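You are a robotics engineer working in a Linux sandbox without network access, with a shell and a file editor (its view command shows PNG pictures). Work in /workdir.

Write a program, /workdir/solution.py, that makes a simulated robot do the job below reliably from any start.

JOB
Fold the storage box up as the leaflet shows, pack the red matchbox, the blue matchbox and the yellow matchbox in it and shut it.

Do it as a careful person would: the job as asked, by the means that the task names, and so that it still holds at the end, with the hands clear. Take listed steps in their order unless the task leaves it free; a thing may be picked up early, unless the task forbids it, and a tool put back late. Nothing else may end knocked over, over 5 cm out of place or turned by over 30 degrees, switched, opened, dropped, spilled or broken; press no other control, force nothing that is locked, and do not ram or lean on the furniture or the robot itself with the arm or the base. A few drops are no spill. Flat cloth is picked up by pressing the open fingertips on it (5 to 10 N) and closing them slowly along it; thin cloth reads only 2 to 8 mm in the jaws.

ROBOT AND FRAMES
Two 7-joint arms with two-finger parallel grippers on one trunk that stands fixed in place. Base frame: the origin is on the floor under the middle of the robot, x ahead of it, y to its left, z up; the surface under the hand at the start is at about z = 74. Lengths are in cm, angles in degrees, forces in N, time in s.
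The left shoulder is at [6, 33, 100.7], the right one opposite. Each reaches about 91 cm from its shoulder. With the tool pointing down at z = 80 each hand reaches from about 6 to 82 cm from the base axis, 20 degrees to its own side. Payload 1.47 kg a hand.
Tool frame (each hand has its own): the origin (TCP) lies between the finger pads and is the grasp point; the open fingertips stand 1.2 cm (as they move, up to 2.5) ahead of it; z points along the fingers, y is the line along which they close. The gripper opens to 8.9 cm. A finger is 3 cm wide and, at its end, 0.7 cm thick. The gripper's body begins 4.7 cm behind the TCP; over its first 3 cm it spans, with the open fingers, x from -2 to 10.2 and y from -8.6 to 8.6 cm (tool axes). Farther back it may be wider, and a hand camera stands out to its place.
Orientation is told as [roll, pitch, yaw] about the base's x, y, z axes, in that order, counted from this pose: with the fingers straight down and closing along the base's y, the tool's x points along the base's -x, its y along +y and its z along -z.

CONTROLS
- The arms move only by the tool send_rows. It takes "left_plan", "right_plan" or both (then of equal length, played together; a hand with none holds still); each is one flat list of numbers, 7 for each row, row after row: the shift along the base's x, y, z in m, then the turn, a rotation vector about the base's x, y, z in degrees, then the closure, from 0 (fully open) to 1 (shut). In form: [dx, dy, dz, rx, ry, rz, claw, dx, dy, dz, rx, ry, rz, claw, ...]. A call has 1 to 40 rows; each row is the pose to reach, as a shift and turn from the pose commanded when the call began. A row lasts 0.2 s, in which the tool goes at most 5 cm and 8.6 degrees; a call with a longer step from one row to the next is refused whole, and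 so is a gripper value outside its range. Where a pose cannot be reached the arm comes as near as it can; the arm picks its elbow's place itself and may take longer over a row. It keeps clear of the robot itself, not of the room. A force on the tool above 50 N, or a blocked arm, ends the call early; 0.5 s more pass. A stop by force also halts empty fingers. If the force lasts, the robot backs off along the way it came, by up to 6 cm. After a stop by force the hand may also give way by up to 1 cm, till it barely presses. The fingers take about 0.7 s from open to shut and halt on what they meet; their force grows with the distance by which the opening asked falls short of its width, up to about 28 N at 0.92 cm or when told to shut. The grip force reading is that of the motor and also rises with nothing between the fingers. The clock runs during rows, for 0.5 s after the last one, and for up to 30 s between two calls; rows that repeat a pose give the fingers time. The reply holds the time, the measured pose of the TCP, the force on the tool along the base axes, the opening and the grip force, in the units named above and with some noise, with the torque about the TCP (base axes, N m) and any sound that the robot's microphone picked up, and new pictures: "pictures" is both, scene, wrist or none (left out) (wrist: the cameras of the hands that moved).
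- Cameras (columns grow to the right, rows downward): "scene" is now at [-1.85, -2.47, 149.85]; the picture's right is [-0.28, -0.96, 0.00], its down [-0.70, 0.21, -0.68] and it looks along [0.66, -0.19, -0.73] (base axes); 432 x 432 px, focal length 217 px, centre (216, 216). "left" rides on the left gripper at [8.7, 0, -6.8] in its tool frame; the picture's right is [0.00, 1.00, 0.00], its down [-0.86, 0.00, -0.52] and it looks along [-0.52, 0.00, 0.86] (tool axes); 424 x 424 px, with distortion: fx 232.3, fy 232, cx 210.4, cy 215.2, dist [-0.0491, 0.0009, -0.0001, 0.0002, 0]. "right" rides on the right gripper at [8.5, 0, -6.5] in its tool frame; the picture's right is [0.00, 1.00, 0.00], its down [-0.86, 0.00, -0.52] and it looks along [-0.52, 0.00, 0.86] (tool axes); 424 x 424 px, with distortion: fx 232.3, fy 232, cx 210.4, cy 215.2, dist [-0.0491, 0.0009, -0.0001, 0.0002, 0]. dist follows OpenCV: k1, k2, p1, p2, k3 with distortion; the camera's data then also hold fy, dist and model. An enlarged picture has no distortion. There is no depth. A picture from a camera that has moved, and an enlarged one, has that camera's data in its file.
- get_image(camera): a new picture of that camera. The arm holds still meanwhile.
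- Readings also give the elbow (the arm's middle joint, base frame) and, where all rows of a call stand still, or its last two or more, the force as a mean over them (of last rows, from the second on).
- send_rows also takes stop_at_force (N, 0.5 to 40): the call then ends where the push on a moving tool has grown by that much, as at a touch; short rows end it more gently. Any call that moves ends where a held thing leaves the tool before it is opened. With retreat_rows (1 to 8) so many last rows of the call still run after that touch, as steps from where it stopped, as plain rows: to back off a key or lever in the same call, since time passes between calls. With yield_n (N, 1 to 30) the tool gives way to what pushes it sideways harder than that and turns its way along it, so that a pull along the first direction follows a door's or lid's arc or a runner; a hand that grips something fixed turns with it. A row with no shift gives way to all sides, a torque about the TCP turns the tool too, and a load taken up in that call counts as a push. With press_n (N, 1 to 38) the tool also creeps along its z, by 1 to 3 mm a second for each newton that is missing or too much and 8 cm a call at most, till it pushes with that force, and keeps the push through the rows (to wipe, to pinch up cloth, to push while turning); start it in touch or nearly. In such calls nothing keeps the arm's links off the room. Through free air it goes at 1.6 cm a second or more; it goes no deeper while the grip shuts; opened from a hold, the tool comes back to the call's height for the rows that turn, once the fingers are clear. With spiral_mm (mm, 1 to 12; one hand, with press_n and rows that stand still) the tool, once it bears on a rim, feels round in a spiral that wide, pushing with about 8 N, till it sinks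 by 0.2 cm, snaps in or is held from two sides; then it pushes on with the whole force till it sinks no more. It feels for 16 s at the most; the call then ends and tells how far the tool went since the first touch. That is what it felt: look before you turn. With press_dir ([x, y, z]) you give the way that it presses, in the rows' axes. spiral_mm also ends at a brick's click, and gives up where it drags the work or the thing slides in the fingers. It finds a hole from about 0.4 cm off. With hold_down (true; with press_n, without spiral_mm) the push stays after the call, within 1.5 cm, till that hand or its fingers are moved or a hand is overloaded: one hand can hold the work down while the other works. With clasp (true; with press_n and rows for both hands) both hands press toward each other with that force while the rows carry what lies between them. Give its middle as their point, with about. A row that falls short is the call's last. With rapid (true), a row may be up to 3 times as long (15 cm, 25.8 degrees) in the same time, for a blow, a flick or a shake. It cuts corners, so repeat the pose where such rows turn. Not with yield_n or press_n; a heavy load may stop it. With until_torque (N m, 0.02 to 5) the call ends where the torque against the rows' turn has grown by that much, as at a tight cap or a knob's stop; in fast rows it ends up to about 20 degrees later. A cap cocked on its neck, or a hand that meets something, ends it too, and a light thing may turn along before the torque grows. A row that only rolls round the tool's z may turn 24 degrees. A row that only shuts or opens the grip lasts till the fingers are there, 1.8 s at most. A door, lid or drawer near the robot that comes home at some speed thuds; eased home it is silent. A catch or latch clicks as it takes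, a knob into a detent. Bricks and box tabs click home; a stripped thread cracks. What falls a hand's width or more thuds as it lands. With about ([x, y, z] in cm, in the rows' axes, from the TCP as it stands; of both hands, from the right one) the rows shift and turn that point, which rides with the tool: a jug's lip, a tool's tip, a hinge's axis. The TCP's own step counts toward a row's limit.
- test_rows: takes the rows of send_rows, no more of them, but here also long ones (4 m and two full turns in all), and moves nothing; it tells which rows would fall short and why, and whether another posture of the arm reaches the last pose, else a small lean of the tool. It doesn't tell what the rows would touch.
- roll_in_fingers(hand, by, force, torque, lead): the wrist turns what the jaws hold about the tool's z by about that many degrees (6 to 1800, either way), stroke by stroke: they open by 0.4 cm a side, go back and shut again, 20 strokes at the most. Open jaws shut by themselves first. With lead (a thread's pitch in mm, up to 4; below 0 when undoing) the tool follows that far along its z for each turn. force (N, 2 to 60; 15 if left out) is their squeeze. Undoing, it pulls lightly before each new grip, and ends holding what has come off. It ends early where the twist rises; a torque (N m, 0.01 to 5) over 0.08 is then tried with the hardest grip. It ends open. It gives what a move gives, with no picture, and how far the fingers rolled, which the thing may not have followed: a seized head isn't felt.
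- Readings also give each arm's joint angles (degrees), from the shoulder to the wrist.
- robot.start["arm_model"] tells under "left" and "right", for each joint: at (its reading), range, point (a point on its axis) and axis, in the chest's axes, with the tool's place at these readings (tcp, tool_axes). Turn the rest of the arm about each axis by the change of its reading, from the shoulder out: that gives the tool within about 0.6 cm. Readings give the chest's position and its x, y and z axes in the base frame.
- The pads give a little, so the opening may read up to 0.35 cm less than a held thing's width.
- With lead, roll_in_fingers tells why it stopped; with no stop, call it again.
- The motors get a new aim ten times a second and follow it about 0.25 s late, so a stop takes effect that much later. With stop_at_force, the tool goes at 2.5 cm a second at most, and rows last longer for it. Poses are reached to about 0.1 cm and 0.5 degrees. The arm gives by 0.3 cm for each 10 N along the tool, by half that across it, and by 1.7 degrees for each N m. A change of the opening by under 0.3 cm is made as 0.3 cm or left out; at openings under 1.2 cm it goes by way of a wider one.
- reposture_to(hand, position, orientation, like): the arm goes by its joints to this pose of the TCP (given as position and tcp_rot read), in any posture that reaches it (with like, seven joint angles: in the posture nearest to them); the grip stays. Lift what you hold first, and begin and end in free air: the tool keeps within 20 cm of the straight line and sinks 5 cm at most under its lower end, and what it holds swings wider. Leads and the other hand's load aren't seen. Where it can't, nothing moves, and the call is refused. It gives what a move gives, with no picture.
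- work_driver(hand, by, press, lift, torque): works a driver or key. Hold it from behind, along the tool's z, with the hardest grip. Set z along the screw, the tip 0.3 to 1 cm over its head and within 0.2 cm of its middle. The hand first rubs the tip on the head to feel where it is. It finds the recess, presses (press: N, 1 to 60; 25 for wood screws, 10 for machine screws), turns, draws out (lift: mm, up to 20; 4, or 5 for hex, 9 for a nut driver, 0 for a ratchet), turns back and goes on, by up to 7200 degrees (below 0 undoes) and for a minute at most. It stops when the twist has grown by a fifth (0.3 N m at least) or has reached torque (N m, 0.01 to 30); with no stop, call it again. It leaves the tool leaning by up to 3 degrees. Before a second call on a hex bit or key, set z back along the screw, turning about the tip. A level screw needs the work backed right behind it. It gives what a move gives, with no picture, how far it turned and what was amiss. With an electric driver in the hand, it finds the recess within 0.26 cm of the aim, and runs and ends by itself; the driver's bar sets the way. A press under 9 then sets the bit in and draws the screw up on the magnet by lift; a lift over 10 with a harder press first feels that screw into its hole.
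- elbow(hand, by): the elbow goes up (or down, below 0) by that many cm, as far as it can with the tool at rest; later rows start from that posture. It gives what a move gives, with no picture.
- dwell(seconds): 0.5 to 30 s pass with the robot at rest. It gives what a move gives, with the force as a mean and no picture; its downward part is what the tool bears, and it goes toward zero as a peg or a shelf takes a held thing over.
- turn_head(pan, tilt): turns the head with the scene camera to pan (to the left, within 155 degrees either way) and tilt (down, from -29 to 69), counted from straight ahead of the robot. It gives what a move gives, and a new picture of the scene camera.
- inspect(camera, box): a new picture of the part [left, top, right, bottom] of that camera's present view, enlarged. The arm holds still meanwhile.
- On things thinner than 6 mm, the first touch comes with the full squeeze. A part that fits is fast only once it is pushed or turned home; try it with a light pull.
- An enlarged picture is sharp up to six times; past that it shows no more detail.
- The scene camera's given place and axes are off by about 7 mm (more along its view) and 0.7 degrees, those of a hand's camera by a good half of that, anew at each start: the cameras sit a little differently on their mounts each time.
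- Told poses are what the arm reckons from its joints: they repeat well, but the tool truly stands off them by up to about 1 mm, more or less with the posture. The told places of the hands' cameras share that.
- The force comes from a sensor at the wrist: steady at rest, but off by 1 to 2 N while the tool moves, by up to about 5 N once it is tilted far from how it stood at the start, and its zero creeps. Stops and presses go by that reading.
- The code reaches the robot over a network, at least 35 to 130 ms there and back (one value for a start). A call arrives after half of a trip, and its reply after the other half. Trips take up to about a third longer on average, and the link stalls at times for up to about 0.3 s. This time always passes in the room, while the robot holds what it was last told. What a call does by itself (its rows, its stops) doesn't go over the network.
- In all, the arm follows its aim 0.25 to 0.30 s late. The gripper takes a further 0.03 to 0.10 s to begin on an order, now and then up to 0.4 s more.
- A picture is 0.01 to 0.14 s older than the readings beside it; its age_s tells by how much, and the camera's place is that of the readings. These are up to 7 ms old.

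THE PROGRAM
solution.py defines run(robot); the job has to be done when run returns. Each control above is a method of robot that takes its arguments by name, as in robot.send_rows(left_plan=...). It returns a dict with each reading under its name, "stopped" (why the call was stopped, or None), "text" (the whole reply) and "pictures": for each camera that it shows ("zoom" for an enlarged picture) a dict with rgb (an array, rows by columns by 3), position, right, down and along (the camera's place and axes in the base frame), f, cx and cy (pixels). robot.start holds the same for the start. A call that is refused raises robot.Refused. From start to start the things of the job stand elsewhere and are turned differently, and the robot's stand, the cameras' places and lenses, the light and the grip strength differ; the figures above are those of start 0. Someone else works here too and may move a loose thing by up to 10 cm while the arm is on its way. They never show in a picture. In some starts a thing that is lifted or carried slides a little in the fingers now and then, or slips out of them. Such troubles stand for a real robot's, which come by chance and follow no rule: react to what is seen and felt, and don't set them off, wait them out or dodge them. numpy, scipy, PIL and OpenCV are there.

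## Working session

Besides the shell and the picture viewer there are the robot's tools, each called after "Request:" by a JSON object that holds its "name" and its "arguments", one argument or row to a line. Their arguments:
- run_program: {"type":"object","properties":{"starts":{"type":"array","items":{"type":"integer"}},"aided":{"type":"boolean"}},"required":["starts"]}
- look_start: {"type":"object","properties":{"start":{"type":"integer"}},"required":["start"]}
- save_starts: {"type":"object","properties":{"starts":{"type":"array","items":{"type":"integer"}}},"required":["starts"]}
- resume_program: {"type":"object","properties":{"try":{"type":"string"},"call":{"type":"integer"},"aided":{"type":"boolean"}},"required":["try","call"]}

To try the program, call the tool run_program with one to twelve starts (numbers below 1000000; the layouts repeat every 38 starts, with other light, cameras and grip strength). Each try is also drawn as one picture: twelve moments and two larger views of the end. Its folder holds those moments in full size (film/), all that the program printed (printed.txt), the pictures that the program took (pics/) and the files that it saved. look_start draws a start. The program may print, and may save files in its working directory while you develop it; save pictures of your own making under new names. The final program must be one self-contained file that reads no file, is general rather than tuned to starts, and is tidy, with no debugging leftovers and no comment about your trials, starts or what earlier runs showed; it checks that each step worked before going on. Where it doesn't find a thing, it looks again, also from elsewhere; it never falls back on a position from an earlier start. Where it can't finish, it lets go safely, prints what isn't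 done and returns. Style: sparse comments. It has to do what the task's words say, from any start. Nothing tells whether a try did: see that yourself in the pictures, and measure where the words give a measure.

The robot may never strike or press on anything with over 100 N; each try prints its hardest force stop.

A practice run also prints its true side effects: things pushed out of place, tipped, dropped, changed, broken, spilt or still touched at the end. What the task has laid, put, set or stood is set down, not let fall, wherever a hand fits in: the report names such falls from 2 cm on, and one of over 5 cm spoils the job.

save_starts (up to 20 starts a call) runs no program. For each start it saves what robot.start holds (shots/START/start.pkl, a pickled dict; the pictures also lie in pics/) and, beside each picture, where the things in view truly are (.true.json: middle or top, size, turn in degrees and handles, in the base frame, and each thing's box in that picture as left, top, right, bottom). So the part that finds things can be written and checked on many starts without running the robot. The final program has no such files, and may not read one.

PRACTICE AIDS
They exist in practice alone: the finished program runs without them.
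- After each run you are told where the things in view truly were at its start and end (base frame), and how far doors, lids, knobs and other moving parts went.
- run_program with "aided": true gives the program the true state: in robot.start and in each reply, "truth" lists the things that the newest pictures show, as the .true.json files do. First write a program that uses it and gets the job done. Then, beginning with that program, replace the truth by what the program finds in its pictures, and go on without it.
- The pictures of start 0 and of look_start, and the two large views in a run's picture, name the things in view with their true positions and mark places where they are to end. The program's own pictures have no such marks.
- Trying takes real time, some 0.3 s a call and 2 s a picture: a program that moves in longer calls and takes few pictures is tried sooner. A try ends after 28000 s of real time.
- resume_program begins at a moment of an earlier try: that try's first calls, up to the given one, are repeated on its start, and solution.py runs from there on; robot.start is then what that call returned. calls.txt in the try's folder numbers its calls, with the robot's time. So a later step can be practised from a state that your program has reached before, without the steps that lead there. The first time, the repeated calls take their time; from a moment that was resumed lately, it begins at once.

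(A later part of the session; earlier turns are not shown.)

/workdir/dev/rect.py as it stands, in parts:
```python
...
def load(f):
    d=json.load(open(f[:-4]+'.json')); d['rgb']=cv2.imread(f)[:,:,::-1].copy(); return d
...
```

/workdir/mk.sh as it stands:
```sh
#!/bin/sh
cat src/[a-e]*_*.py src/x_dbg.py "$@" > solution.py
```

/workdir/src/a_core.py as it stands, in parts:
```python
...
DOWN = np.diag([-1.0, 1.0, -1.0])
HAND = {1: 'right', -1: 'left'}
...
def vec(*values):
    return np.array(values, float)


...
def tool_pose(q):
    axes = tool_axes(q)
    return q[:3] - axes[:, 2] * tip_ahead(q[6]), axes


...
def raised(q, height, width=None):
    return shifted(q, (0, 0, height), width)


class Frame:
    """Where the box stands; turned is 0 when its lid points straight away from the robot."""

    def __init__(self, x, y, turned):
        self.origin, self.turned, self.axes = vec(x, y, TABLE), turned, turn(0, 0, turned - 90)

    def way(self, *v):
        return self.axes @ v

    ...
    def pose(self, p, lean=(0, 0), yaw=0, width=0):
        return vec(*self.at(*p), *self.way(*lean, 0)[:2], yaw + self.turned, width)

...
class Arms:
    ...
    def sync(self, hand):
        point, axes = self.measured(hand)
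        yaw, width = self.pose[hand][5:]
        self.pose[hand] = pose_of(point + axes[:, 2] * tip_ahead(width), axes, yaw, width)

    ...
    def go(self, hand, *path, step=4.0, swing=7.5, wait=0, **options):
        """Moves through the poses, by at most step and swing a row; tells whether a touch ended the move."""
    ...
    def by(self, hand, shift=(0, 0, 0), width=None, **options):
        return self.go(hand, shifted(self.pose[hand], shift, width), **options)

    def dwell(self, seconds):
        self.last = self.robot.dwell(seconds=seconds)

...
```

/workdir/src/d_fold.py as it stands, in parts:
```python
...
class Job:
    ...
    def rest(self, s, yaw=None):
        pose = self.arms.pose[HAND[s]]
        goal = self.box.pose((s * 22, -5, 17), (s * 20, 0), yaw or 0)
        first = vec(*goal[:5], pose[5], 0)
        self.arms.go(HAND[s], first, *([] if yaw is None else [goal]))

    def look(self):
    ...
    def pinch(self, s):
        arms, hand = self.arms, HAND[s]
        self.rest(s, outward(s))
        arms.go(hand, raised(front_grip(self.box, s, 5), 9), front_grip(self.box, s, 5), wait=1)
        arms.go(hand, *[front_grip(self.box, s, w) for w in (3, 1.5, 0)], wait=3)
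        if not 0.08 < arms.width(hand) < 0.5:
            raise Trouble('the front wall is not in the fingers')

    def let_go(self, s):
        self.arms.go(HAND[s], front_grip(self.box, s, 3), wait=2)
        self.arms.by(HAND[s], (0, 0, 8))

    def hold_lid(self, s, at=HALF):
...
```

```bash
cd /workdir; cat dev/kin.py; cat dev/rect.py; cat dev/cal1.py; ls dev runs tmp
```

```text
import sys; sys.path.insert(0,'dev'); sys.path.insert(0,'.')
import pickle,numpy as np
from scipy.spatial.transform import Rotation as R
np.set_printoptions(precision=1,suppress=True,linewidth=200)
M=pickle.load(open('/workdir/shots/15/start.pkl','rb'))['arm_model']
def fk(h,j):
    m=M[h]; A=np.eye(3); t=np.zeros(3); P=[];Z=[]
    for k in range(7):
        p=np.array(m['point'][k]); a=np.array(m['axis'][k]); a/=np.linalg.norm(a)
        P.append(A@p+t); Z.append(A@a)
        B=R.from_rotvec(a*np.radians(j[k]-m['at'][k])).as_matrix(); t=t+A@(p-B@p); A=A@B
    return A@m['tcp']+t+(0,0,100.7),A@np.array(m['tool_axes']).T,np.array(P)+(0,0,100.7),np.array(Z)
def ik(h,j,p,A,bias=0,n=30):
    j=np.array(j,float)
    for _ in range(n):
        q,B,P,Z=fk(h,j); e=np.r_[(p-q)/30,R.from_matrix(A@B.T).as_rotvec()]
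        J=np.r_[np.cross(Z,q-P).T/30,Z.T]; Ji=J.T@np.linalg.inv(J@J.T+1e-4*np.eye(6))
        g=np.zeros(7); g[2]=-np.radians(j[2])*bias
        d=Ji@e+(np.eye(7)-Ji@J)@g; j+=np.degrees(d)*min(1,.3/max(abs(d).max(),1e-9))
        if abs(d).max()<1e-3: break
    return j,np.linalg.norm(e)
if __name__=='__main__':
    print(M['right'])
    for n in range(20):
        d=pickle.load(open(f'shots/{n}/start.pkl','rb'))
        print(n,np.array(d['left_position']),np.array(d['left_joint angles']),np.array(d['right_position']),np.array(d['right_joint angles']))
import numpy as np, cv2, json
def load(f):
    d=json.load(open(f[:-4]+'.json')); d['rgb']=cv2.imread(f)[:,:,::-1].copy(); return d
def project(pic,P):
    d=P-np.array(pic['position']); z=d@np.array(pic['along'])
    x=d@np.array(pic['right'])/z; y=d@np.array(pic['down'])/z
    if 'dist' in pic:
        k1,k2,p1,p2,k3=pic['dist']; r=x*x+y*y; s=1+k1*r+k2*r*r+k3*r**3
        x,y=x*s+2*p1*x*y+p2*(r+2*x*x),y*s+p1*(r+2*y*y)+2*p2*x*y
    return np.stack([pic['cx']+pic['f']*x,pic['cy']+pic.get('fy',pic['f'])*y],-1)
def rect(pic,c,yaw,xr,yr,s,z=74.15):
    a=np.radians(yaw); X,Y=np.meshgrid(np.arange(xr[0],xr[1],1/s),np.arange(yr[1],yr[0],-1/s))
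    P=np.stack([c[0]+X*np.cos(a)-Y*np.sin(a),c[1]+X*np.sin(a)+Y*np.cos(a),X*0+z],-1)
    uv=project(pic,P).astype(np.float32)-0.5
    return cv2.remap(pic['rgb'],uv[...,0],uv[...,1],cv2.INTER_CUBIC)
import sys; sys.path.insert(0,'dev')
from rect import *
from scipy.optimize import least_squares
from scipy.spatial.transform import Rotation as Rot
np.set_printoptions(precision=3, suppress=True, linewidth=200)
P=[load(f'runs/015_start0/pics/{n:03d}_right.png') for n in (6,10,13,17,20)]
def fix(p,x):
    A=np.array([p['right'],p['down'],p['along']]).T
    q=dict(p); q['position']=np.array(p['position'])+A@x[:3]
    A=A@Rot.from_rotvec(np.radians(x[3:6])).as_matrix()
    q['right'],q['down'],q['along']=A.T
    return q
for p in P:
    f=p['rgb'].astype(np.float32)
    d=(f[...,0]-f[...,1])/(f.sum(2)+10)
    m=np.ones(d.shape,np.float32); m[255:,:135]=0; m[255:,280:]=0; m[380:]=0; m[:3]=0; m[:,:3]=0; m[:,-3:]=0
    p['d']=np.clip((d+0.12)/0.19,0,1); p['m']=m
def rs(p,key,c,yaw,xr,yr,s,z=74.17):
    q=dict(p); q['rgb']=p[key]; return rect(q,c,yaw,xr,yr,s,z)
x=np.zeros(6)
c=(48.3,-33.9)
for sig in (4,2,1):
    for p in P: p['b']=cv2.GaussianBlur(p['d'],(0,0),sig)
    M=[rs(fix(p,x),'m',c,-85,(-21,21),(-9,27),4)>0.99 for p in P]
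    def res(x):
        I=[rs(fix(p,x),'b',c,-85,(-21,21),(-9,27),4) for p in P]
        return np.concatenate([(I[i]-I[j])[M[i]&M[j]] for i in range(5) for j in range(i)]+[x*0.05])
    def jac(x):
        return np.array([(res(x+e*0.05)-res(x-e*0.05))/0.1 for e in np.eye(6)]).T
    r=least_squares(res,x,jac,loss='soft_l1',f_scale=0.1,max_nfev=15); x=r.x; print(sig,x,r.cost)
np.save('tmp/cal0.npy',x)
s=25
I=[rs(fix(p,x),'rgb',c,-85,(-21,21),(-12,28),s).astype(float) for p in P]; M=[np.clip(rs(fix(p,x),'m',c,-85,(-21,21),(-12,28),s),0,1)[...,None] for p in P]
A=sum(i*m for i,m in zip(I,M))/(sum(M)+1e-6)
cv2.imwrite('tmp/r.png',A[:,:,::-1].astype(np.uint8))
dev:
cal1.py
clear.py
clear2.py
dry.py
dry2.py
dry3.py
e1.py
e10.py
e11.py
e12.py
e13.py
e14.py
e15.py
e16.py
e17.py
e18.py
e19.py
e2.py
e20.py
e21.py
e22.py
e23.py
e24.py
e3.py
e4.py
e5.py
e6.py
e7.py
e8.py
e9.py
kin.py
lay.py
lib.py
lib_old.py
rect.py
steps.py
touch.py

runs:
002_start0
003_start0
004_start0
005_start0
006_start0
007_start0
008_start0
009_start0
010_start0
011_start0
012_start0
013_start0
014_start0
015_start0
016_start0
017_start0
018_start0
019_start0
020_start0
021_start0
022_start0
023_start0
024_start0
025_start0
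026_start0
027_start0
028_start0
029_start0
030_start0
031_start0
032_start0
033_start0
034_start0
035_start0
036_start0
037_start0
038_start0
039_start4
040_start15
040_start4
041_start19
042_start17
043_start16
044_start15
044_start4
045_start4
046_start4
047_start4
048_start4
049_start4
050_start4
051_start4
052_start4
053_start15
054_start15

tmp:
a.py
cal0.npy
m.png
m2.png
r.png
t1.py
```

View /workdir/start0/pics/000_scene.png

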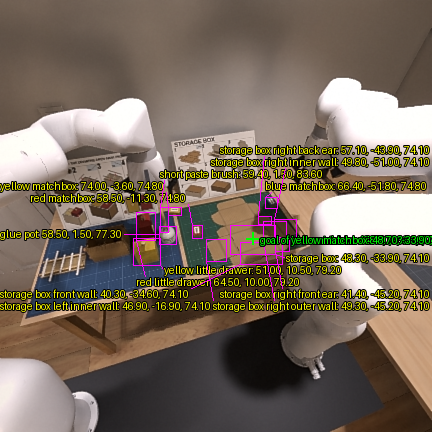

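```bash
cd /workdir; python3 dev/kin.py | tail -20; python3 - <<'E'
import pickle,numpy as np
np.set_printoptions(precision=0,suppress=True,linewidth=200)
for r in ('052_start4','053_start15'):
    J=pickle.load(open(f'runs/{r}/joints.pkl','rb'))
    print(r)
    last=None
    for h in ('left','right'):
        tags=[]
        for j in J:
            if j[1] not in tags: tags.append(j[1])
        for t in tags:
            a=np.array([j[3] for j in J if j[1]==t and j[2]==h])
            if len(a): print(h,t,a.min(0),a.max(0))
E
```

```text
0 [ 51.2   1.9 104.9] [  15.9   15.1   22.1   85.6   -5.7   80.5 -141.8] [ 44.7 -49.  106.9] [-77.8 -18.5  47.1 112.3  13.6  80.8 145.5]
1 [45.9  5.3 99.8] [  29.2    2.     5.7  109.4   -0.1   68.6 -145.2] [ 46.6 -33.3 104.9] [-71.1 -30.3  56.2 117.   25.1  81.9 157.3]
2 [51.9 56.5 99.9] [  0.6   9.  -29.8 102.1   4.6  70.1 149.5] [ 46.6 -45.5 103.4] [-64.9 -14.8  42.7 116.9  10.4  74.3 154. ]
3 [ 39.1   2.5 108.1] [  34.    -5.7    8.2  104.5    0.8   81.2 -138. ] [ 41.2 -39.6 105.1] [-59.7 -31.7  38.  125.4  19.1  81.1 150.9]
4 [ 46.2   2.3 107.7] [  24.2    5.7   14.1   92.3   -1.4   82.2 -141.6] [ 48.1 -42.3 102.2] [-74.7 -17.1  55.5 117.3  14.6  73.1 155.2]
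5 [45.8  7.  97.9] [  26.7    0.7    6.6  114.2   -0.1   65.1 -146.8] [ 49.1 -39.2 100.3] [-75.4 -17.3  60.6 119.   16.   70.3 158.6]
6 [46.3  0.  98.3] [  24.9    9.4   15.5  103.4   -2.8   67.5 -138.8] [ 43.9 -43.4 107.6] [-75.1 -27.1  46.9 115.2  19.5  84.5 146.5]
7 [ 43.   48.3 102.1] [-64.3 -19.2  36.6 123.3  11.8  72.6 147.2] [ 39.4 -40.9 108.1] [-61.7 -34.3  35.  122.5  18.9  86.9 147.4]
8 [ 46.2  -1.4 106. ] [  31.    10.3   10.8   89.3   -1.9   80.6 -138.1] [ 31.4 -38.8  98. ] [-57.5 -54.4  33.6 149.6  27.1  80.7 138.9]
9 [ 38.9  -4.3 106.3] [  44.3    3.6    4.5   96.9   -0.3   79.5 -131.2] [ 44.4 -39.9 102.4] [-62.4 -25.   44.  124.4  17.7  75.  154. ]
10 [ 46.2   1.2 103.5] [  25.9    6.8   13.3   97.7   -1.6   75.7 -140.5] [ 38.2 -37.3 106.1] [-58.3 -39.9  35.9 128.3  22.3  86.2 149.1]
11 [ 46.2   2.6 105.6] [  25.7    5.    12.    96.5   -1.1   78.6 -142.1] [ 43.9 -37.5  99.6] [-62.1 -28.1  47.2 129.6  21.4  71.5 154.4]
12 [46.2  3.4 99.7] [  23.5    4.7   13.4  106.7   -1.2   68.7 -142.8] [ 46.8 -41.   98.3] [-59.7 -15.6  44.7 125.6  11.8  66.  159.2]
13 [52.4 -0.9 98.9] [  18.9   20.8   21.2   87.7   -7.7   72.9 -138.9] [ 45.5 -38.9 104.7] [-60.9 -22.7  43.8 119.3  15.9  78.  157.4]
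14 [ 39.   3. 107.] [  32.7   -6.4    9.   107.1    1.    79.3 -138.6] [ 47.8 -42.6  99. ] [-72.3 -15.4  54.4 122.   13.5  67.7 155.9]
15 [ 38.8  -5.1 108. ] [  46.8    5.     2.7   92.4   -0.2   82.8 -130.6] [ 44.6 -46.1 102.4] [-78.3 -23.5  50.8 121.3  18.7  74.9 145. ]
16 [ 46.1   3.1 101.6] [  24.1    4.5   13.1  103.6   -1.1   72.  -142.6] [ 46.4 -46.9 103.4] [-65.1 -13.8  41.5 116.4   9.4  74.2 153. ]
17 [ 39.    2.9 104.7] [  32.8   -6.4    9.   110.8    1.    75.5 -138.6] [ 37.4 -36.3 107.7] [-56.7 -41.4  34.2 126.6  21.8  89.5 150.2]
18 [55.9 46.1 99.2] [ 44.3  17.5 -66.6 102.6  17.   71.1 153. ] [ 40.4 -49.8 104.8] [-71.6 -24.7  37.4 122.2  15.   78.3 139.9]
19 [ 39.1  -3.  108.1] [  40.6    2.     7.    95.8   -0.3   82.1 -132.3] [ 46.6 -44.3 107.4] [-71.3 -17.7  47.7 110.9  13.1  81.5 153. ]Traceback (most recent call last):
  File "<stdin>", line 4, in <module>
FileNotFoundError: [Errno 2] No such file or directory: 'runs/052_start4/joints.pkl'
```

```bash
cd /workdir; ls runs/052_start4 runs/053_start15 runs/054_start15; cat runs/054_start15/printed.txt | head -40; grep -n " l " runs/053_start15/trace.txt | head -80 | cut -c1-150
```

```text
runs/052_start4:
calls.txt
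film
film.png
looks.pkl
pics
poses.pkl
printed.txt
solution.py
state_148.pkl
state_187.pkl
state_208.pkl
state_231.pkl
state_247.pkl
state_263.pkl
state_282.pkl
state_301.pkl
state_334.pkl
state_362.pkl
state_387.pkl
state_412.pkl
state_463.pkl
state_482.pkl
state_499.pkl
state_527.pkl
trace.txt

runs/053_start15:
calls.txt
film
film.png
looks.pkl
pics
poses.pkl
printed.txt
solution.py
state_138.pkl
state_152.pkl
state_191.pkl
state_212.pkl
state_235.pkl
state_251.pkl
trace.txt

runs/054_start15:
calls.txt
film
film.png
printed.txt
solution.py
trace.txt
start [ -57.1  -45.7   94.7  104.  -117.6  -62.7   42.4] [-1.21, 12.29, 120.82]
    252  l left hand out of reach, approached as far as the arm can: row 21 (row 21: joint 7 at its end (1 is at the shoulder); short by 0.2 cm and 8.0 degrees)
rest [-58.9 -73.   76.1 106.5 -93.9 -86.7 175.7] [-3.89, 6.7, 110.52]
left hand would fall short: row 1 (row 1: joint 7 at its end (1 is at the shoulder); short by 20.1 cm and 129.0 degrees; another posture of the arm reaches the last pose)
elbow -2 [-59.6 -75.6  74.4 107.  -91.4 -89.3 175.2] [-3.79, 6.29, 109.3]
elbow 2 [-59.1 -73.3  75.9 106.9 -93.2 -87.2 175.3] [-3.91, 6.61, 110.39]
elbow 4 [-59.1 -73.3  75.9 106.9 -93.2 -87.2 175.3] [-3.92, 6.6, 110.31]
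repost -25 [-58.8 -72.1  76.6 106.9 -94.1 -86.1 175.3] [-3.91, 6.79, 110.89]

left hand would fall short: row 1 (row 1: joint 6, 7 at its end (1 is at the shoulder); short by 20.2 cm and 128.0 degrees; another posture of the arm reaches the last pose)
    259  l left hand out of reach, approached as far as the arm can: row 1 (row 1: joint 7 at its end (1 is at the shoulder); short by 1.1 cm and 7.0 degrees)
up [-59.  -73.7  75.7 107.  -92.9 -87.4 175.4] [-4.0, 6.57, 110.21]
    260  l left hand out of reach, approached as far as the arm can: row 3 (row 3: joint 6, 7 at its end (1 is at the shoulder); short by 0.1 cm and 8.0 degrees)
rest [-61.2 -79.5  72.1 105.9 -88.6 -93.2 175.4] [-3.29, 5.59, 107.6]
repost 25 [-60.2 -76.1  74.3 105.9 -91.3 -89.9 175.3] [-3.61, 6.11, 109.08]

left hand would fall short: row 1 (row 1: joint 7 at its end (1 is at the shoulder); short by 20.0 cm and 129.0 degrees; another posture of the arm reaches the last pose)
    263  l left hand out of reach, approached as far as the arm can: row 1 (row 1: joint 7 at its end (1 is at the shoulder); short by 1.1 cm and 7.0 degrees)
up [-60.2 -76.1  74.2 105.9 -91.3 -90.  175.4] [-3.61, 6.11, 109.08]
    264  l left hand out of reach, approached as far as the arm can: row 3 (row 3: joint 7 at its end (1 is at the shoulder); short by 0.0 cm and 7.0 degrees)
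rest [-60.1 -75.6  74.4 106.  -91.7 -89.5 175.2] [-3.6, 6.19, 109.39]
rest0 [ -56.6  -50.6   90.8  104.7 -112.8  -66.4   39.8] [-2.07, 11.21, 119.22]
    266  l left hand out of reach, approached as far as the arm can: row 21 (row 21: joint 7 at its end (1 is at the shoulder); short by 0.2 cm and 8.0 degrees)
rest270 [-59.2 -73.3  76.  106.8 -93.2 -87.3 175.3] [-3.81, 6.62, 110.3]
2:140 move t225 l tip[-22.  -5.  17.] F[0.2 0.1 0.2] w0.00  
3:141 move t228 l tip[-3.8 -5.7  2. ] F[0.3 0.3 0.1] w4.97  
4:142 move t230 l tip[-3.8 -5.4  2. ] F[0.3 0.4 0.1] w0.19 FW=90 
5:143 move t233 l tip[10.6  0.1  2. ] F[-0.3 -0.9  3.8] w0.19 x=36.5 y=-32.7 yaw=19 
6:144 move t234 l tip[-3.8 -5.6  2. ] F[0.2 0.2 0.2] w3.00 FW=87 
7:145 move t236 l tip[-3.7 -5.7  9.9] F[-0.1 -0.2  0.4] w3.00  
8:146 move t240 l tip[-22.  -5.  17.] F[0.1 0.1 0.4] w0.00  
15:156 back t258 l tip[-21.9  -5.   17. ] F[ 0.4 -0.4  0.1] w0.00  
16:157 back t260 l tip[-5.9  8.8  3.6] F[0.3 0.4 0.3] w0.00  
17:158 back t261 l tip[-6.   8.8  1.4] F[ 0.2 -0.4  0.4] w0.00  
18:159 back t263 l tip[-6.   8.7  0.9] F[ 0.3 -0.2  0.6] w0.00  stopped in row 4 (left hand): touch
19:160 back t264 l tip[-5.9  8.7  0.9] F[-2.4 -1.4  6.4] w0.00  
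21:162 back t272 l tip[-20.1  -2.1  17.6] F[ 0.4 -0.7  0.2] w0.00 FW=73 BW=48 x=39.5 y=-31.7 tilt=54 
23:164 back t276 l tip[-5.9  0.   3.5] F[ 0.3 -0.3  0.5] w0.00  
24:165 back t278 l tip[-6.   0.1  1.4] F[ 0.3 -0.2  0.4] w0.00  
25:166 back t279 l tip[-6.   0.1  0.9] F[-0.2 -0.3  1.4] w0.00  stopped in row 4 (left hand): touch
26:167 back t281 l tip[-5.9  0.1  0.8] F[-5.4 -1.8 14.3] w0.00  
33:174 back t298 l tip[-8.1 -0.   5.9] F[0.4 0.1 0.3] w0.00 BW=41 y=-32.5 
34:175 back t300 l tip[-17.    0.    3.2] F[ 0.2  0.2 -0.1] w6.64  
35:176 back t301 l tip[-16.9  -0.1   1.1] F[0.7 0.1 0.1] w6.64  
36:177 back t302 l tip[-17.   -0.    0.5] F[0.3 0.1 0.7] w6.59  stopped in row 4 (left hand): touch
37:178 back t304 l tip[-16.9   0.    0.4] F[-7.1 -1.5 19.5] w6.91  
41:183 back t326 l tip[-17.   -0.1   7.1] F[ 0.   0.3 -0.2] w6.56  ng left the tool; the commanded pose is now the measured one
42:184 back t327 l tip[-17.    0.    8.3] F[ 0.3 -0.  -0.3] w6.56  
43:185 back t328 l tip[-22.  -5.  17.] F[ 0.5  0.2 -0.3] w0.00 BW=82 
47:192 beL t335 l tip[-22.   -5.1  17. ] F[ 0.2 -0.1 -0.1] w0.00  
48:193 beL t338 l tip[-3.8 -5.7  2. ] F[ 0.3 -0.1  0.2] w5.05  
49:194 beL t340 l tip[-3.8 -5.4  2. ] F[ 0.1 -0.2  1. ] w0.19 FW=90 BW=80 
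53:198 beL t349 l tip[-3.8 -5.6  2. ] F[ 0.3  0.1 -0.1] w3.00 FW=87 x=36.8 
54:199 beL t351 l tip[-3.8 -5.6  9.9] F[ 0.4 -0.1  0.1] w3.00  
55:200 beL t360 l tip[-22.1  -5.   16.9] F[ 0.6 -0.1  0.1] w0.00 y=-32.7 
56:201 beL t361 l tip[-22.   -4.9  17. ] F[ 0.4 -0.1  0. ] w0.00  
57:202 beL t364 l tip[-12.7   8.7   2.6] F[ 0.3 -0.1  0.4] w0.00  
58:203 beL t368 l tip[-5.8  3.1  3.2] F[-0.  -0.1  0.6] w0.00 BW=88 LBE=162 L=2 
59:204 beL t371 l tip[-16.4   3.    8.6] F[ 0.3 -0.3  0.5] w0.00 LBE=86 
62:207 beL t375 l tip[-22.1  -5.   17. ] F[0.1 0.4 0. ] w0.00  
68:216 beR t397 l tip[-22.   -4.9  17. ] F[ 0.4 -0.1 -0.2] w0.00  
69:217 beR t399 l tip[-8.1  6.6 12.4] F[ 0.4 -0.1  0.2] w6.05  
70:218 beR t401 l tip[-8.1  5.4 12.4] F[0.3 0.2 0. ] w0.19 BW=89 LLW=0 
79:227 beR t423 l tip[-8.   5.4 12.4] F[ 0.2 -0.3  0.3] w5.00 BW=82 yaw=22 
80:228 beR t424 l tip[-12.2   5.3  20.4] F[ 0.2 -0.2  0.3] w5.00  
81:229 beR t426 l tip[-22.  -5.  17.] F[ 0.3 -0.4  0.2] w0.00  
85:236 feL t440 l tip[-22.1  -5.   17. ] F[ 0.3 -0.   0.1] w0.00  
89:240 feL t450 l tip[-12.6  -8.7   1.6] F[0.3 0.1 0.4] w0.00  
90:241 feL t454 l tip[-5.9 -3.   1.6] F[0.2 0.3 0.5] w0.00 LFE=163 
91:242 feL t456 l tip[-16.5  -3.    7.6] F[ 0.2 -0.3  0.4] w0.00 LFE=86 
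94:245 feL t462 l tip[-22.1  -5.   17. ] F[ 0.1 -0.2 -0.1] w0.00  
99:253 feR t476 l tip[-22.2  -5.   16.9] F[ 0.6 -0.1  0.1] w0.00  end (1 is at the shoulder); short by 0.2 cm and 8.0 degrees)
100:254 feR t477 l tip[-22.2  -5.   16.9] F[ 0.6 -0.   0. ] w0.19  end (1 is at the shoulder); short by 1.1 cm and 7.0 degrees)
101:255 feR t478 l tip[-22.3  -5.   17.1] F[ 0.6 -0.   0.1] w4.89  end (1 is at the shoulder); short by 1.3 cm and 7.0 degrees)
```

```bash
cd /workdir; python3 - <<'E'
import pickle,numpy as np
np.set_printoptions(precision=0,suppress=True,linewidth=200)
J=pickle.load(open(f'runs/053_start15/joints.pkl','rb'))
for j in J:
    if j[2]=='left': print(j[0],j[1],np.array(j[3]),np.array(j[4]),j[5],j[6][:,2]*100)
E
```

```text
Traceback (most recent call last):
  File "<stdin>", line 3, in <module>
FileNotFoundError: [Errno 2] No such file or directory: 'runs/053_start15/joints.pkl'
```

```bash
cd /workdir; cat dev/clear.py; cat dev/dry3.py; cat dev/clear2.py | head -40
```

```text
import json,numpy as np,sys
from scipy.spatial.transform import Rotation as Rot
DOWN=np.diag([-1.,1,-1])
def turn(v): return Rot.from_rotvec(np.radians(v)).as_matrix()
def axes(q): return turn([-q[4],q[3],0])@turn([0,0,q[5]])@DOWN
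def box(x,y,d,n=3): return np.array([(a,b,-c) for a in np.linspace(*x,n) for b in np.linspace(*y,n) for c in np.linspace(*d,n)])
def hull(w):
    P=[]
    for s in (1,-1):
        P+=[box((-1.55,1.55),(s*w/2,s*(w/2+.6)),(0,3.7)),box((-1,1),(s*w/2,s*(w/2+1.4)),(.9,4.4))]
        e=5.3+.37*w
        P+=[np.array([(x,s*(w/2+1.3+(e-w/2-1.3)*f),-(4.2+1.8*f)) for x in(-1.5,1.5) for f in np.linspace(0,1,5)]),box((-1.5,1.5),(s*5,s*e),(6,8))]
    P+=[box((-2,3.6),(-5,5),(6.9,17),6),box((3,10.9),(-2.2,2.2),(7.8,12.5),4),box((-5.5,-2),(-2.5,2.5),(10.3,14.5))]
    P+=[np.array([(4.6*np.cos(a),4.6*np.sin(a),-d) for a in np.linspace(0,6.28,13) for d in np.linspace(17,32,8)])]
    return np.concatenate(P)
def sdbox(P,c,h):
    d=abs(P-c)-h; return np.linalg.norm(np.maximum(d,0),axis=1)+np.minimum(d.max(1),0)
def sdcyl(P,c,r,z):
    d=np.stack([np.linalg.norm(P[:,:2]-c,axis=1)-r,P[:,2]-z],1); return np.linalg.norm(np.maximum(d,0),axis=1)+np.minimum(d.max(1),0)
def clearance(q,edge,sh,H=None):
    P=q[:3]+(hull(q[6]) if H is None else H)@axes(q).T
    o=np.array([edge,sh,0])
    D={'pot':sdcyl(P,o[:2]+(21.5,1.5),3.2,80.6),'brush':sdcyl(P,o[:2]+(22.9,1.5),1.2,92),'ydr':sdbox(P,o+(14,10.5,79.2),np.array([2.75,3.95,5.15])),'rdr':sdbox(P,o+(27.5,10,79.2),np.array([3.95,2.75,5.15]))}
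    k=min(D,key=lambda k:D[k].min()); return D[k].min(),k
def stretch(q,side=-1):
    z=axes(q)[:,2]; v=q[:3]-26.9*z-(6,33*side,100.7); a=v@z
    return np.hypot(a,np.linalg.norm(v-a*z)-7.6)
EDGE={0:37,1:47,2:42,3:27,4:47,5:47,6:37,7:42,8:27,9:42,10:37,11:37,12:47,13:42,14:27,15:22,16:42,17:42,18:37,19:37}
def truth(n):
    T={}
    for c in ('scene','left','right'):
        for t in json.load(open(f'/workdir/shots/{n}/pics/000_{c}.true.json'))['things']: T[t['name']]=t
    return T
if __name__=='__main__':
  for n in range(20):
    T=truth(n); g=T.get('glue pot'); 
    if not g: print(n,[ (k,t['centre']) for k,t in T.items() if 'stor' not in k and 'match' not in k]); continue
    edge,sh=g['centre'][0]-21.5,g['centre'][1]-1.5
    out=''
    for k in ('red','yellow'):
        t=T[k+' matchbox']; C=[]
        for j in range(4):
            yaw=(t['yaw']+90*j+20)%360-20; w=(3.8,5.4)[j%2]+1.6
            for lam in range(-30,41,5):
                u=np.array([np.cos(np.radians(yaw)),np.sin(np.radians(yaw))])
                q=np.array([*t['centre'][:2],74.3+1.55*abs(np.sin(np.radians(lam))),*(lam*u),yaw,w])
                if stretch(q)>64 or yaw>310: continue
                P=q[:3]+hull(w)@axes(q).T; P=P[(P[:,2]<93)]
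                over=np.maximum(P[:,1]-(sh-4),0).max()
                C.append((over+abs(lam)*.03,clearance(q,edge,sh),yaw,lam))
        if not C: out+=f' {k} NONE'; continue
        c=min(C); best=max(C,key=lambda c:c[1][0])
        out+=f' | {k[0]} {t["centre"][0]-edge:5.1f} {t["centre"][1]-sh:5.1f} clr {c[1][0]:5.1f} {c[1][1]:5s} yaw {c[2]:3.0f} lam {c[3]:3d} best {best[1][0]:4.1f}'
    print(f'{n:2d}',edge,sh,out)
from dry2 import *
for edge,sh in ((22,0),(22,5),(27,0),(27,5),(32,0),(37,0),(37,5),(42,0),(47,0),(47,5)):
    j.mat=SimpleNamespace(edge=edge,left=sh-4.7); S.plan(None,j); w=j.work
    for k,D in DD.items(): print(edge,sh,k,'%.1f %.1f %.0f'%(*w.origin[:2],w.turned),fmt(ev(D,*w.origin[:2],w.turned,edge,sh)))
import sys; sys.path.insert(0,'dev')
from clear import *
H=hull(0)
def cands(c):
    for yaw in range(40,201,20):
        for mag in (25,32,39,46):
            for d in range(-160,-59,10):
                l=mag*np.array([np.cos(np.radians(d)),np.sin(np.radians(d))])
                q=np.array([*c,76.2,*l,yaw,0]); P=H@axes(q).T
                q[2]=75.7-P[:27,2].min()
                if (P[H[:,2]<-4,2]+q[2]).min()<76.4: continue
                yield q,P
base=[(q,P) for q,P in cands((0,0))]; print(len(base))
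for k in (0,0.3,0.6,1.0):
    cost=[(P[P[:,2]<18][:,1]+k*abs(P[P[:,2]<18][:,0])).max() for q,P in base]; order=np.argsort(cost,kind='stable')
    print('k',k,[ (base[i][0][3:6].round().tolist(),round(cost[i],1)) for i in order[:3]])
    for edge,sh in ((47,0),(47,5),(37,5),(27,0)):
        s=''
        for y in (2,-1,-4):
            for x in (12,15,21.5,28,30,33,36):
                if np.hypot(x-21.5,y-1.5)<5.5: s+='   - '; continue
                for i in order:
                    q=base[i][0]+np.array([edge+x,y+sh,0,0,0,0,0])
                    if stretch(q)<64: s+='%4.1f '%clearance(q,edge,sh,H)[0]; break
                else: s+=' far '
            s+='| '
        print(edge,sh,s)
```

```bash
cd /workdir; cat dev/dry2.py
```

```text
import sys; sys.path.insert(0,'dev'); sys.path.insert(0,'.')
import numpy as np, clear
import solution as S
from types import SimpleNamespace
class A(S.Arms):
    def __init__(s): s.pose={'right':S.vec(-5,-22,91,0,0,0,0),'left':S.vec(-5,22,91,0,0,0,0)}; s.log=[]; s.last={'text':'click'}; s.tag=''
    def go(s,h,*p,step=4,swing=7.5,wait=0,**k):
        r=s.rows(h,p,2.5,10); s.log+=[(s.tag,h,q) for q in r]; s.pose[h]=r[-1]; return k.get('stop_at_force',9)<3
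    def width(s,h): return .2
    def dwell(s,t): pass
j=S.Job.__new__(S.Job); j.arms=a=A(); j.mat=SimpleNamespace(edge=0,left=0); j.measure=lambda:None
steps=S.plan(None,j); j.box=S.Frame(0,0,0)
for n,f in steps[4:]:
    if n.startswith('pack'): continue
    a.tag=n; f(); j.look()
def pre(tags,h):
    L=[(t,q) for t,hh,q in a.log if t in tags and hh==h]; Q=np.array([q for t,q in L]); Z=np.array([clear.axes(q)[:,2] for q in Q])
    P=np.concatenate([q[:3]+clear.hull(q[6])@clear.axes(q).T for q in Q]); P=P[(P[:,1]>12)&(P[:,2]<96)]; P=np.unique(np.round(P*2)/2,axis=0)
    return [t for t,q in L],Q[:,:3],Z,P
def ev(D,x,y,t,edge,sh):
    R=clear.turn([0,0,t]); o=np.array([x,y,0]); out=[]
    for h,side in (('right',-1),('left',1)):
        T,Q,Z,P=D[h]; z=Z@R.T; v=Q@R.T+o-26.9*z-(6,33*side,100.7); aa=(v*z).sum(1)
        st=np.hypot(aa,np.linalg.norm(v-aa[:,None]*z,axis=1)-7.6); out+=[(st.max(),T[st.argmax()]),(st.min(),T[st.argmin()])]
    P=P@R.T+o; e=np.array([edge,sh,0])
    c=min((clear.sdcyl(P,e[:2]+(21.5,1.5),3.2,80.6).min(),'pot'),(clear.sdcyl(P,e[:2]+(22.9,1.5),1.2,92).min(),'brush'),(clear.sdbox(P,e+(14,10.5,79.2),np.array([2.75,3.95,5.15])).min(),'ydr'))
    return out[0],out[1],out[2],c
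names=[n for n,_ in steps[4:]]
DD={k:{h:pre(tags,h) for h in('right','left')} for k,tags in (('W1',names[:2]),('W2',names[2:]))}
def fmt(r): return 'Rmax %.1f %s Rmin %.1f %s Lmax %.1f %s clr %.1f %s'%tuple(v for p in r for v in p)
if __name__=='__main__':
  for k,D in DD.items():
    for edge,sh in ((22,0),(27,0),(27,5),(37,0),(42,0),(47,0),(47,5)):
        best=[]
        for t in range(-15,26,5):
            lo=edge+0.8+5.35*np.cos(np.radians(t))+8.6*abs(np.sin(np.radians(t)))
            for x in sorted({lo,lo+2,max(lo,34),max(lo,36),max(lo,38)}):
                for y in range(-38,-17,2):
                    r=ev(D,x,y,t,edge,sh); best.append((min(64-r[0][0],r[1][0]-15.5,64-r[2][0],r[3][0]-1.5,3)-abs(t)*.005,x,y,t,r))
        b=max(best,key=lambda b:b[0]); print(k,edge,sh,'x%.1f y%d t%d'%b[1:4],fmt(b[4]))
```

```bash
cd /workdir; python3 - <<'E'
import re
p='src/a_core.py'; s=open(p).read()
s=s.replace('''    def dwell(self, seconds):''','''    def twisted(self):
        """Whether the left wrist has flipped or wound up, which would bring it to its limits."""
        joints, q = self.last['left_joint angles'], self.pose['left']
        return joints[5] < 15 or abs(joints[4]) > 70 or abs(joints[6] - usual_joints(q)[6]) > 70

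    def untwist(self, q):
        self.by('left', (0, 0, max(q[2] - self.pose['left'][2], 0)))
        point, axes = tool_pose(q)
        self.last = self.robot.reposture_to(hand='left', position=point.tolist(), like=usual_joints(q),
                                            orientation=Rotation.from_matrix(axes @ DOWN).as_euler('xyz', degrees=True).tolist())
        self.pose['left'] = vec(*q[:6], self.pose['left'][6])
        self.sync('left')

    def dwell(self, seconds):''')
s=s.replace('''class Frame:''','''def usual_joints(q):
    azimuth = float(np.degrees(np.arctan2(q[1] - 33, q[0] - 6)))
    return [-azimuth, 10, 0, 90, 0, 75, float(q[5]) - azimuth - 177]


class Frame:''')
open(p,'w').write(s)
p='src/d_fold.py'; s=open(p).read()
s=s.replace('''        pose = self.arms.pose[HAND[s]]
        goal = self.box.pose((s * 22, -5, 17), (s * 20, 0), yaw or 0)
        first = vec(*goal[:5], pose[5], 0)
        self.arms.go(HAND[s], first, *([] if yaw is None else [goal]))
''','''        arms, hand = self.arms, HAND[s]
        goal = self.box.pose((s * 22, -5, 17), (s * 20, 0))
        goal[5] = arms.pose[hand][5]
        arms.go(hand, goal)
        if yaw is not None:
            goal[5] = self.box.turned + yaw
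        if s < 0 and arms.twisted():
            arms.untwist(raised(goal, 14))
        if abs(goal - arms.pose[hand]).max() > 1:
            arms.go(hand, goal)
''')
open(p,'w').write(s)
p='src/x_dbg.py'; s=open(p).read()
s=s.replace("            return r\n        return call","            if name == 'reposture_to': print('   ', s.n, 'reposture', r['left_joint angles'], e)\n            return r\n        return call")
open(p,'w').write(s)
E
cat > src/t.py <<'E'
STATE, FROM, TO = [('053_start15', 191)], 'beL', 'shut'
E
./mk.sh src/y_aid.py src/t.py; python3 -c "import solution"
```

```text
(no output)
```

Request:
{"name": "resume_program", "arguments": {
  "try": "053_start15",
  "call": 191,
  "aided": true
}}

```text
start 15: the program crashed; ended at 350 s after 8 calls; force stops 0; side effects: keepsake is still touched; keepsake front is still touched; picture: runs/055_start15/film.png
truly, at the start (base frame, cm): storage box middle [32.5, -21.2, 74.1], turned -96.0 degrees; red matchbox middle [55.6, -9.5, 74.8], turned -41.0 degrees; storage box inside top [32.9, -21.2, 74.2], turned -96.0 degrees; blue matchbox middle [41.8, -44.5, 74.8], turned 148.0 degrees; yellow matchbox middle [52.9, -0.7, 74.8], turned -157.0 degrees; short paste brush middle [44.4, 1.5, 83.6], turned -90.0 degrees; storage box right lid wing middle [47.5, -32.6, 74.1], turned to 0.0 degrees (shut 90.0, open 0.0); storage box right back ear middle [39.2, -32.6, 74.1], turned to 0.0 degrees (shut 90.0, open 0.0); storage box right inner wall middle [30.7, -38.2, 74.1], turned to 0.0 degrees (shut 90.0, open 0.0); glue pot middle [43.5, 1.5, 77.3], turned -90.0 degrees; storage box right wall top middle [31.0, -35.3, 74.1], turned to 0.0 degrees (shut 90.0, open 0.0); yellow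 little drawer middle [36.0, 10.5, 79.2], turned 0.0 degrees; storage box right outer wall middle [31.3, -32.4, 74.1], turned to -0.0 degrees (shut 90.0, open 0.0); storage box left inner wall middle [34.4, -4.2, 74.1], turned to 0.0 degrees (shut 90.0, open 0.0); storage box left wall top middle [34.1, -7.0, 74.1], turned to 0.0 degrees (shut 90.0, open 0.0); storage box left back ear middle [41.5, -11.4, 74.1], turned to 0.0 degrees (shut 90.0, open 0.0)
truly, at the end (base frame, cm): storage box middle [37.0, -32.8, 75.0], turned -68.0 degrees; red matchbox middle [40.5, -69.6, 74.8], turned 0.0 degrees; storage box inside top [37.4, -32.6, 75.0], turned -68.0 degrees; blue matchbox middle [48.5, -69.6, 74.8], turned -180.0 degrees; yellow matchbox middle [32.6, -69.6, 74.8], turned -180.0 degrees; storage box front wall middle [32.1, -34.8, 78.6], turned to 79.9 degrees (shut 90.0, open 0.0); storage box left front ear middle [27.9, -25.0, 78.4], turned to -5.5 degrees (shut 90.0, open 0.0); storage box left outer wall middle [32.7, -22.3, 75.0], turned to 0.2 degrees (shut 90.0, open 0.0); storage box left wall top middle [31.6, -19.6, 75.0], turned to -0.0 degrees (shut 90.0, open 0.0); storage box left inner wall middle [30.5, -16.9, 75.0], turned to 0.1 degrees (shut 90.0, open 0.0); storage box back wall middle [44.4, -29.7, 74.4], turned to 15.4 degrees (shut 90.0, open 0.0); storage box right back ear middle [48.3, -39.6, 74.4], turned to 0.6 degrees (shut 90.0, open 0.0); storage box right front ear middle [36.0, -44.7, 78.4], turned to -5.5 degrees (shut 90.0, open 0.0); storage box right outer wall middle [41.3, -43.2, 75.0], turned to 0.3 degrees (shut 90.0, open 0.0); storage box left back ear middle [40.2, -19.9, 74.4], turned to 0.6 degrees (shut 90.0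, open 0.0); storage box right wall top middle [42.4, -45.9, 75.0], turned to -0.0 degrees (shut 90.0, open 0.0)
truly, parts that move: storage box right lid wing turns from 90 (shut) to 0 (open) degrees: 0 at the start, 0 to 24.7 on the way, 24.4 at the end; storage box right back ear turns from 90 (shut) to 0 (open) degrees: 0 at the start, 0 to 0.7 on the way, 0.6 at the end; storage box right inner wall turns from 90 (shut) to 0 (open) degrees: 0 at the start, 0 to 0 on the way, -0 at the end; storage box right wall top turns from 90 (shut) to 0 (open) degrees: 0 at the start, 0 to 0 on the way, -0 at the end; storage box right outer wall turns from 90 (shut) to 0 (open) degrees: -0 at the start, -0 to 0.4 on the way, 0.3 at the end; storage box left inner wall turns from 90 (shut) to 0 (open) degrees: 0 at the start, 0 to 0.1 on the way, 0.1 at the end; storage box left wall top turns from 90 (shut) to 0 (open) degrees: 0 at the start, -0.1 to 0 on the way, -0 at the end; storage box left back ear turns from 90 (shut) to 0 (open) degrees: 0 at the start, 0 to 0.7 on the way, 0.6 at the end
# 191 beL t335
Traceback (most recent call last):
  File "solution.py", line 863, in run
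    mark(spy, name); step()
                     ~~~~^^
  File "solution.py", line 854, in <lambda>
    ('beL', lambda: job.back_ear(-1)), ('beR', lambda: job.back_ear(1)), ('feL', lambda: job.front_ear(-1)), ('feR', lambda: job.front_ear(1)), ('outR', lambda: job.outer_wall(1)), ('outL', lambda: job.outer_wall(-1)),
                    ~~~~~~~~~~~~^^^^
  File "solution.py", line 467, in back_ear
    self.hold_lid(-s)
    ~~~~~~~~~~~~~^^^^
  File "solution.py", line 382, in hold_lid
    raise Trouble('the lid is not in the fingers')
<run_path>.Trouble: the lid is not in the fingers
```

```bash
cd /workdir; cat runs/055_start15/trace.txt; sed -n 165,200p runs/053_start15/calls.txt | cut -c1-150; sed -n 25,48p runs/053_start15/trace.txt | cut -c1-160; head -5 runs/055_start15/calls.txt;  tail -12 runs/055_start15/calls.txt
```

```text
192 beL t336 l tip[-22.1  -4.9  17.1] F[0.4 0.1 0.2] w0.00 RFE=-6 LFE=-6 FW=86 BW=82 RLW=7 L=1 LLW=-1 x=37.2 y=-32.5 yaw=24 tilt=15 
193 beL t336 l tip[-22.   -4.9  17.1] F[ 0.9 -0.   0.1] w0.00  
194 beL t339 l tip[-3.8 -5.7  2. ] F[ 0.6  0.2 -0.2] w5.05 BW=15 tilt=12 
195 beL t341 l tip[-3.9 -5.3  2. ] F[ 0.4 -0.1  0.2] w0.19 FW=80 x=37.0 y=-32.8 yaw=22 tilt=10 
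196 beL t342 r tip[21.8 -5.6 16.7] F[-0.7 -0.1 -0.5] w0.00  
197 beL t346 r tip[22.  -5.  17.1] F[-0.4  0.1 -0.5] w0.00  
198 beL t348 r tip[ 8.   6.7 12.5] F[-0.4  0.1 -0.5] w5.99 RLW=24 
199 beL t350 r tip[ 8.   5.4 12.5] F[-0.4  0.1 -0.7] w0.00  
165 278.0 s send_rows
166 279.4 s send_rows
167 280.6 s send_rows
168 282.0 s send_rows
169 283.1 s send_rows
170 287.4 s send_rows
171 290.7 s send_rows
172 295.1 s send_rows
173 296.7 s send_rows
174 297.9 s send_rows
175 299.5 s send_rows
176 301.1 s send_rows
177 302.4 s send_rows
178 304.3 s send_rows
179 307.6 s send_rows
180 309.1 s send_rows
181 321.6 s dwell
182 324.9 s send_rows
183 325.9 s send_rows
184 326.6 s send_rows
185 328.2 s send_rows
186 329.8 s send_rows
187 332.0 s send_rows
188 332.0 s get_image
189 332.1 s inspect
190 332.2 s inspect
191 334.3 s send_rows
192 335.3 s send_rows
193 337.9 s send_rows
194 339.7 s send_rows
195 343.1 s send_rows
196 345.3 s send_rows
197 347.8 s send_rows
198 349.2 s send_rows
199 351.0 s send_rows
200 359.6 s send_rows
166 back t279 l tip[-6.   0.1  0.9] F[-0.2 -0.3  1.4] w0.00  stopped in row 4 (left hand): touch
167 back t281 l tip[-5.9  0.1  0.8] F[-5.4 -1.8 14.3] w0.00  
168 back t282 r tip[ 3.8 -5.6  2.1] F[-0.3  0.2  0.1] w3.00 FW=87 
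169 back t283 r tip[ 3.8 -5.6 10.1] F[-0.5 -0.   0.1] w3.00  
170 back t287 r tip[22.  -5.  17.1] F[-0.  -0.4 -0.3] w0.00  
171 back t291 r tip[10.6 18.2  1.3] F[ 1.2 -0.4 -0.7] w0.00 RLW=1 
172 back t295 r tip[7.8 7.5 9.9] F[-0.8  0.2 -0.8] w0.00 BW=89 RLW=9 L=6 x=37.0 yaw=22 
173 back t297 r tip[ 9.5 17.3  4.4] F[-0.2  0.2 -0.5] w0.00 BW=45 RLW=8 L=1 
174 back t298 l tip[-8.1 -0.   5.9] F[0.4 0.1 0.3] w0.00 BW=41 y=-32.5 
175 back t300 l tip[-17.    0.    3.2] F[ 0.2  0.2 -0.1] w6.64  
176 back t301 l tip[-16.9  -0.1   1.1] F[0.7 0.1 0.1] w6.64  
177 back t302 l tip[-17.   -0.    0.5] F[0.3 0.1 0.7] w6.59  stopped in row 4 (left hand): touch
178 back t304 l tip[-16.9   0.    0.4] F[-7.1 -1.5 19.5] w6.91  
179 back t308 r tip[8.1 3.6 3.9] F[ 2.5 -1.6  2.4] w0.00 LBE=-1 RBE=-1 
180 back t309 r tip[8.1 3.5 3.8] F[0.  0.4 3.7] w0.00 RBE=-3 stopped in row 4 (right hand): touch
182 back t325 r tip[14.5  9.   9.8] F[-0.6 -0.5 -1. ] w0.00 RBE=-1 LLW=-1 
183 back t326 l tip[-17.   -0.1   7.1] F[ 0.   0.3 -0.2] w6.56  ng left the tool; the commanded pose is now the measured one
184 back t327 l tip[-17.    0.    8.3] F[ 0.3 -0.  -0.3] w6.56  
185 back t328 l tip[-22.  -5.  17.] F[ 0.5  0.2 -0.3] w0.00 BW=82 
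186 back t330 r tip[22. -5. 17.] F[-0.3 -0.1 -0.4] w0.00  
187 back t332 r tip[-0.  -1.  23.5] F[-0.4  0.   0. ] w8.88  
191 back t334 r tip[22. -5. 17.] F[-0.9 -0.4 -0.9] w0.00  
192 beL t335 l tip[-22.   -5.1  17. ] F[ 0.2 -0.1 -0.1] w0.00  
193 beL t338 l tip[-3.8 -5.7  2. ] F[ 0.3 -0.1  0.2] w5.05  
1 2.1 s send_rows
2 2.2 s inspect
3 2.3 s test_rows
4 2.3 s test_rows
5 2.4 s test_rows
188 331.9 s get_image
189 332.0 s inspect
190 332.1 s inspect
191 334.9 s send_rows
192 335.7 s send_rows
193 336.4 s send_rows
194 339.1 s send_rows
195 340.9 s send_rows
196 342.4 s send_rows
197 345.6 s send_rows
198 347.8 s send_rows
199 350.3 s send_rows
```

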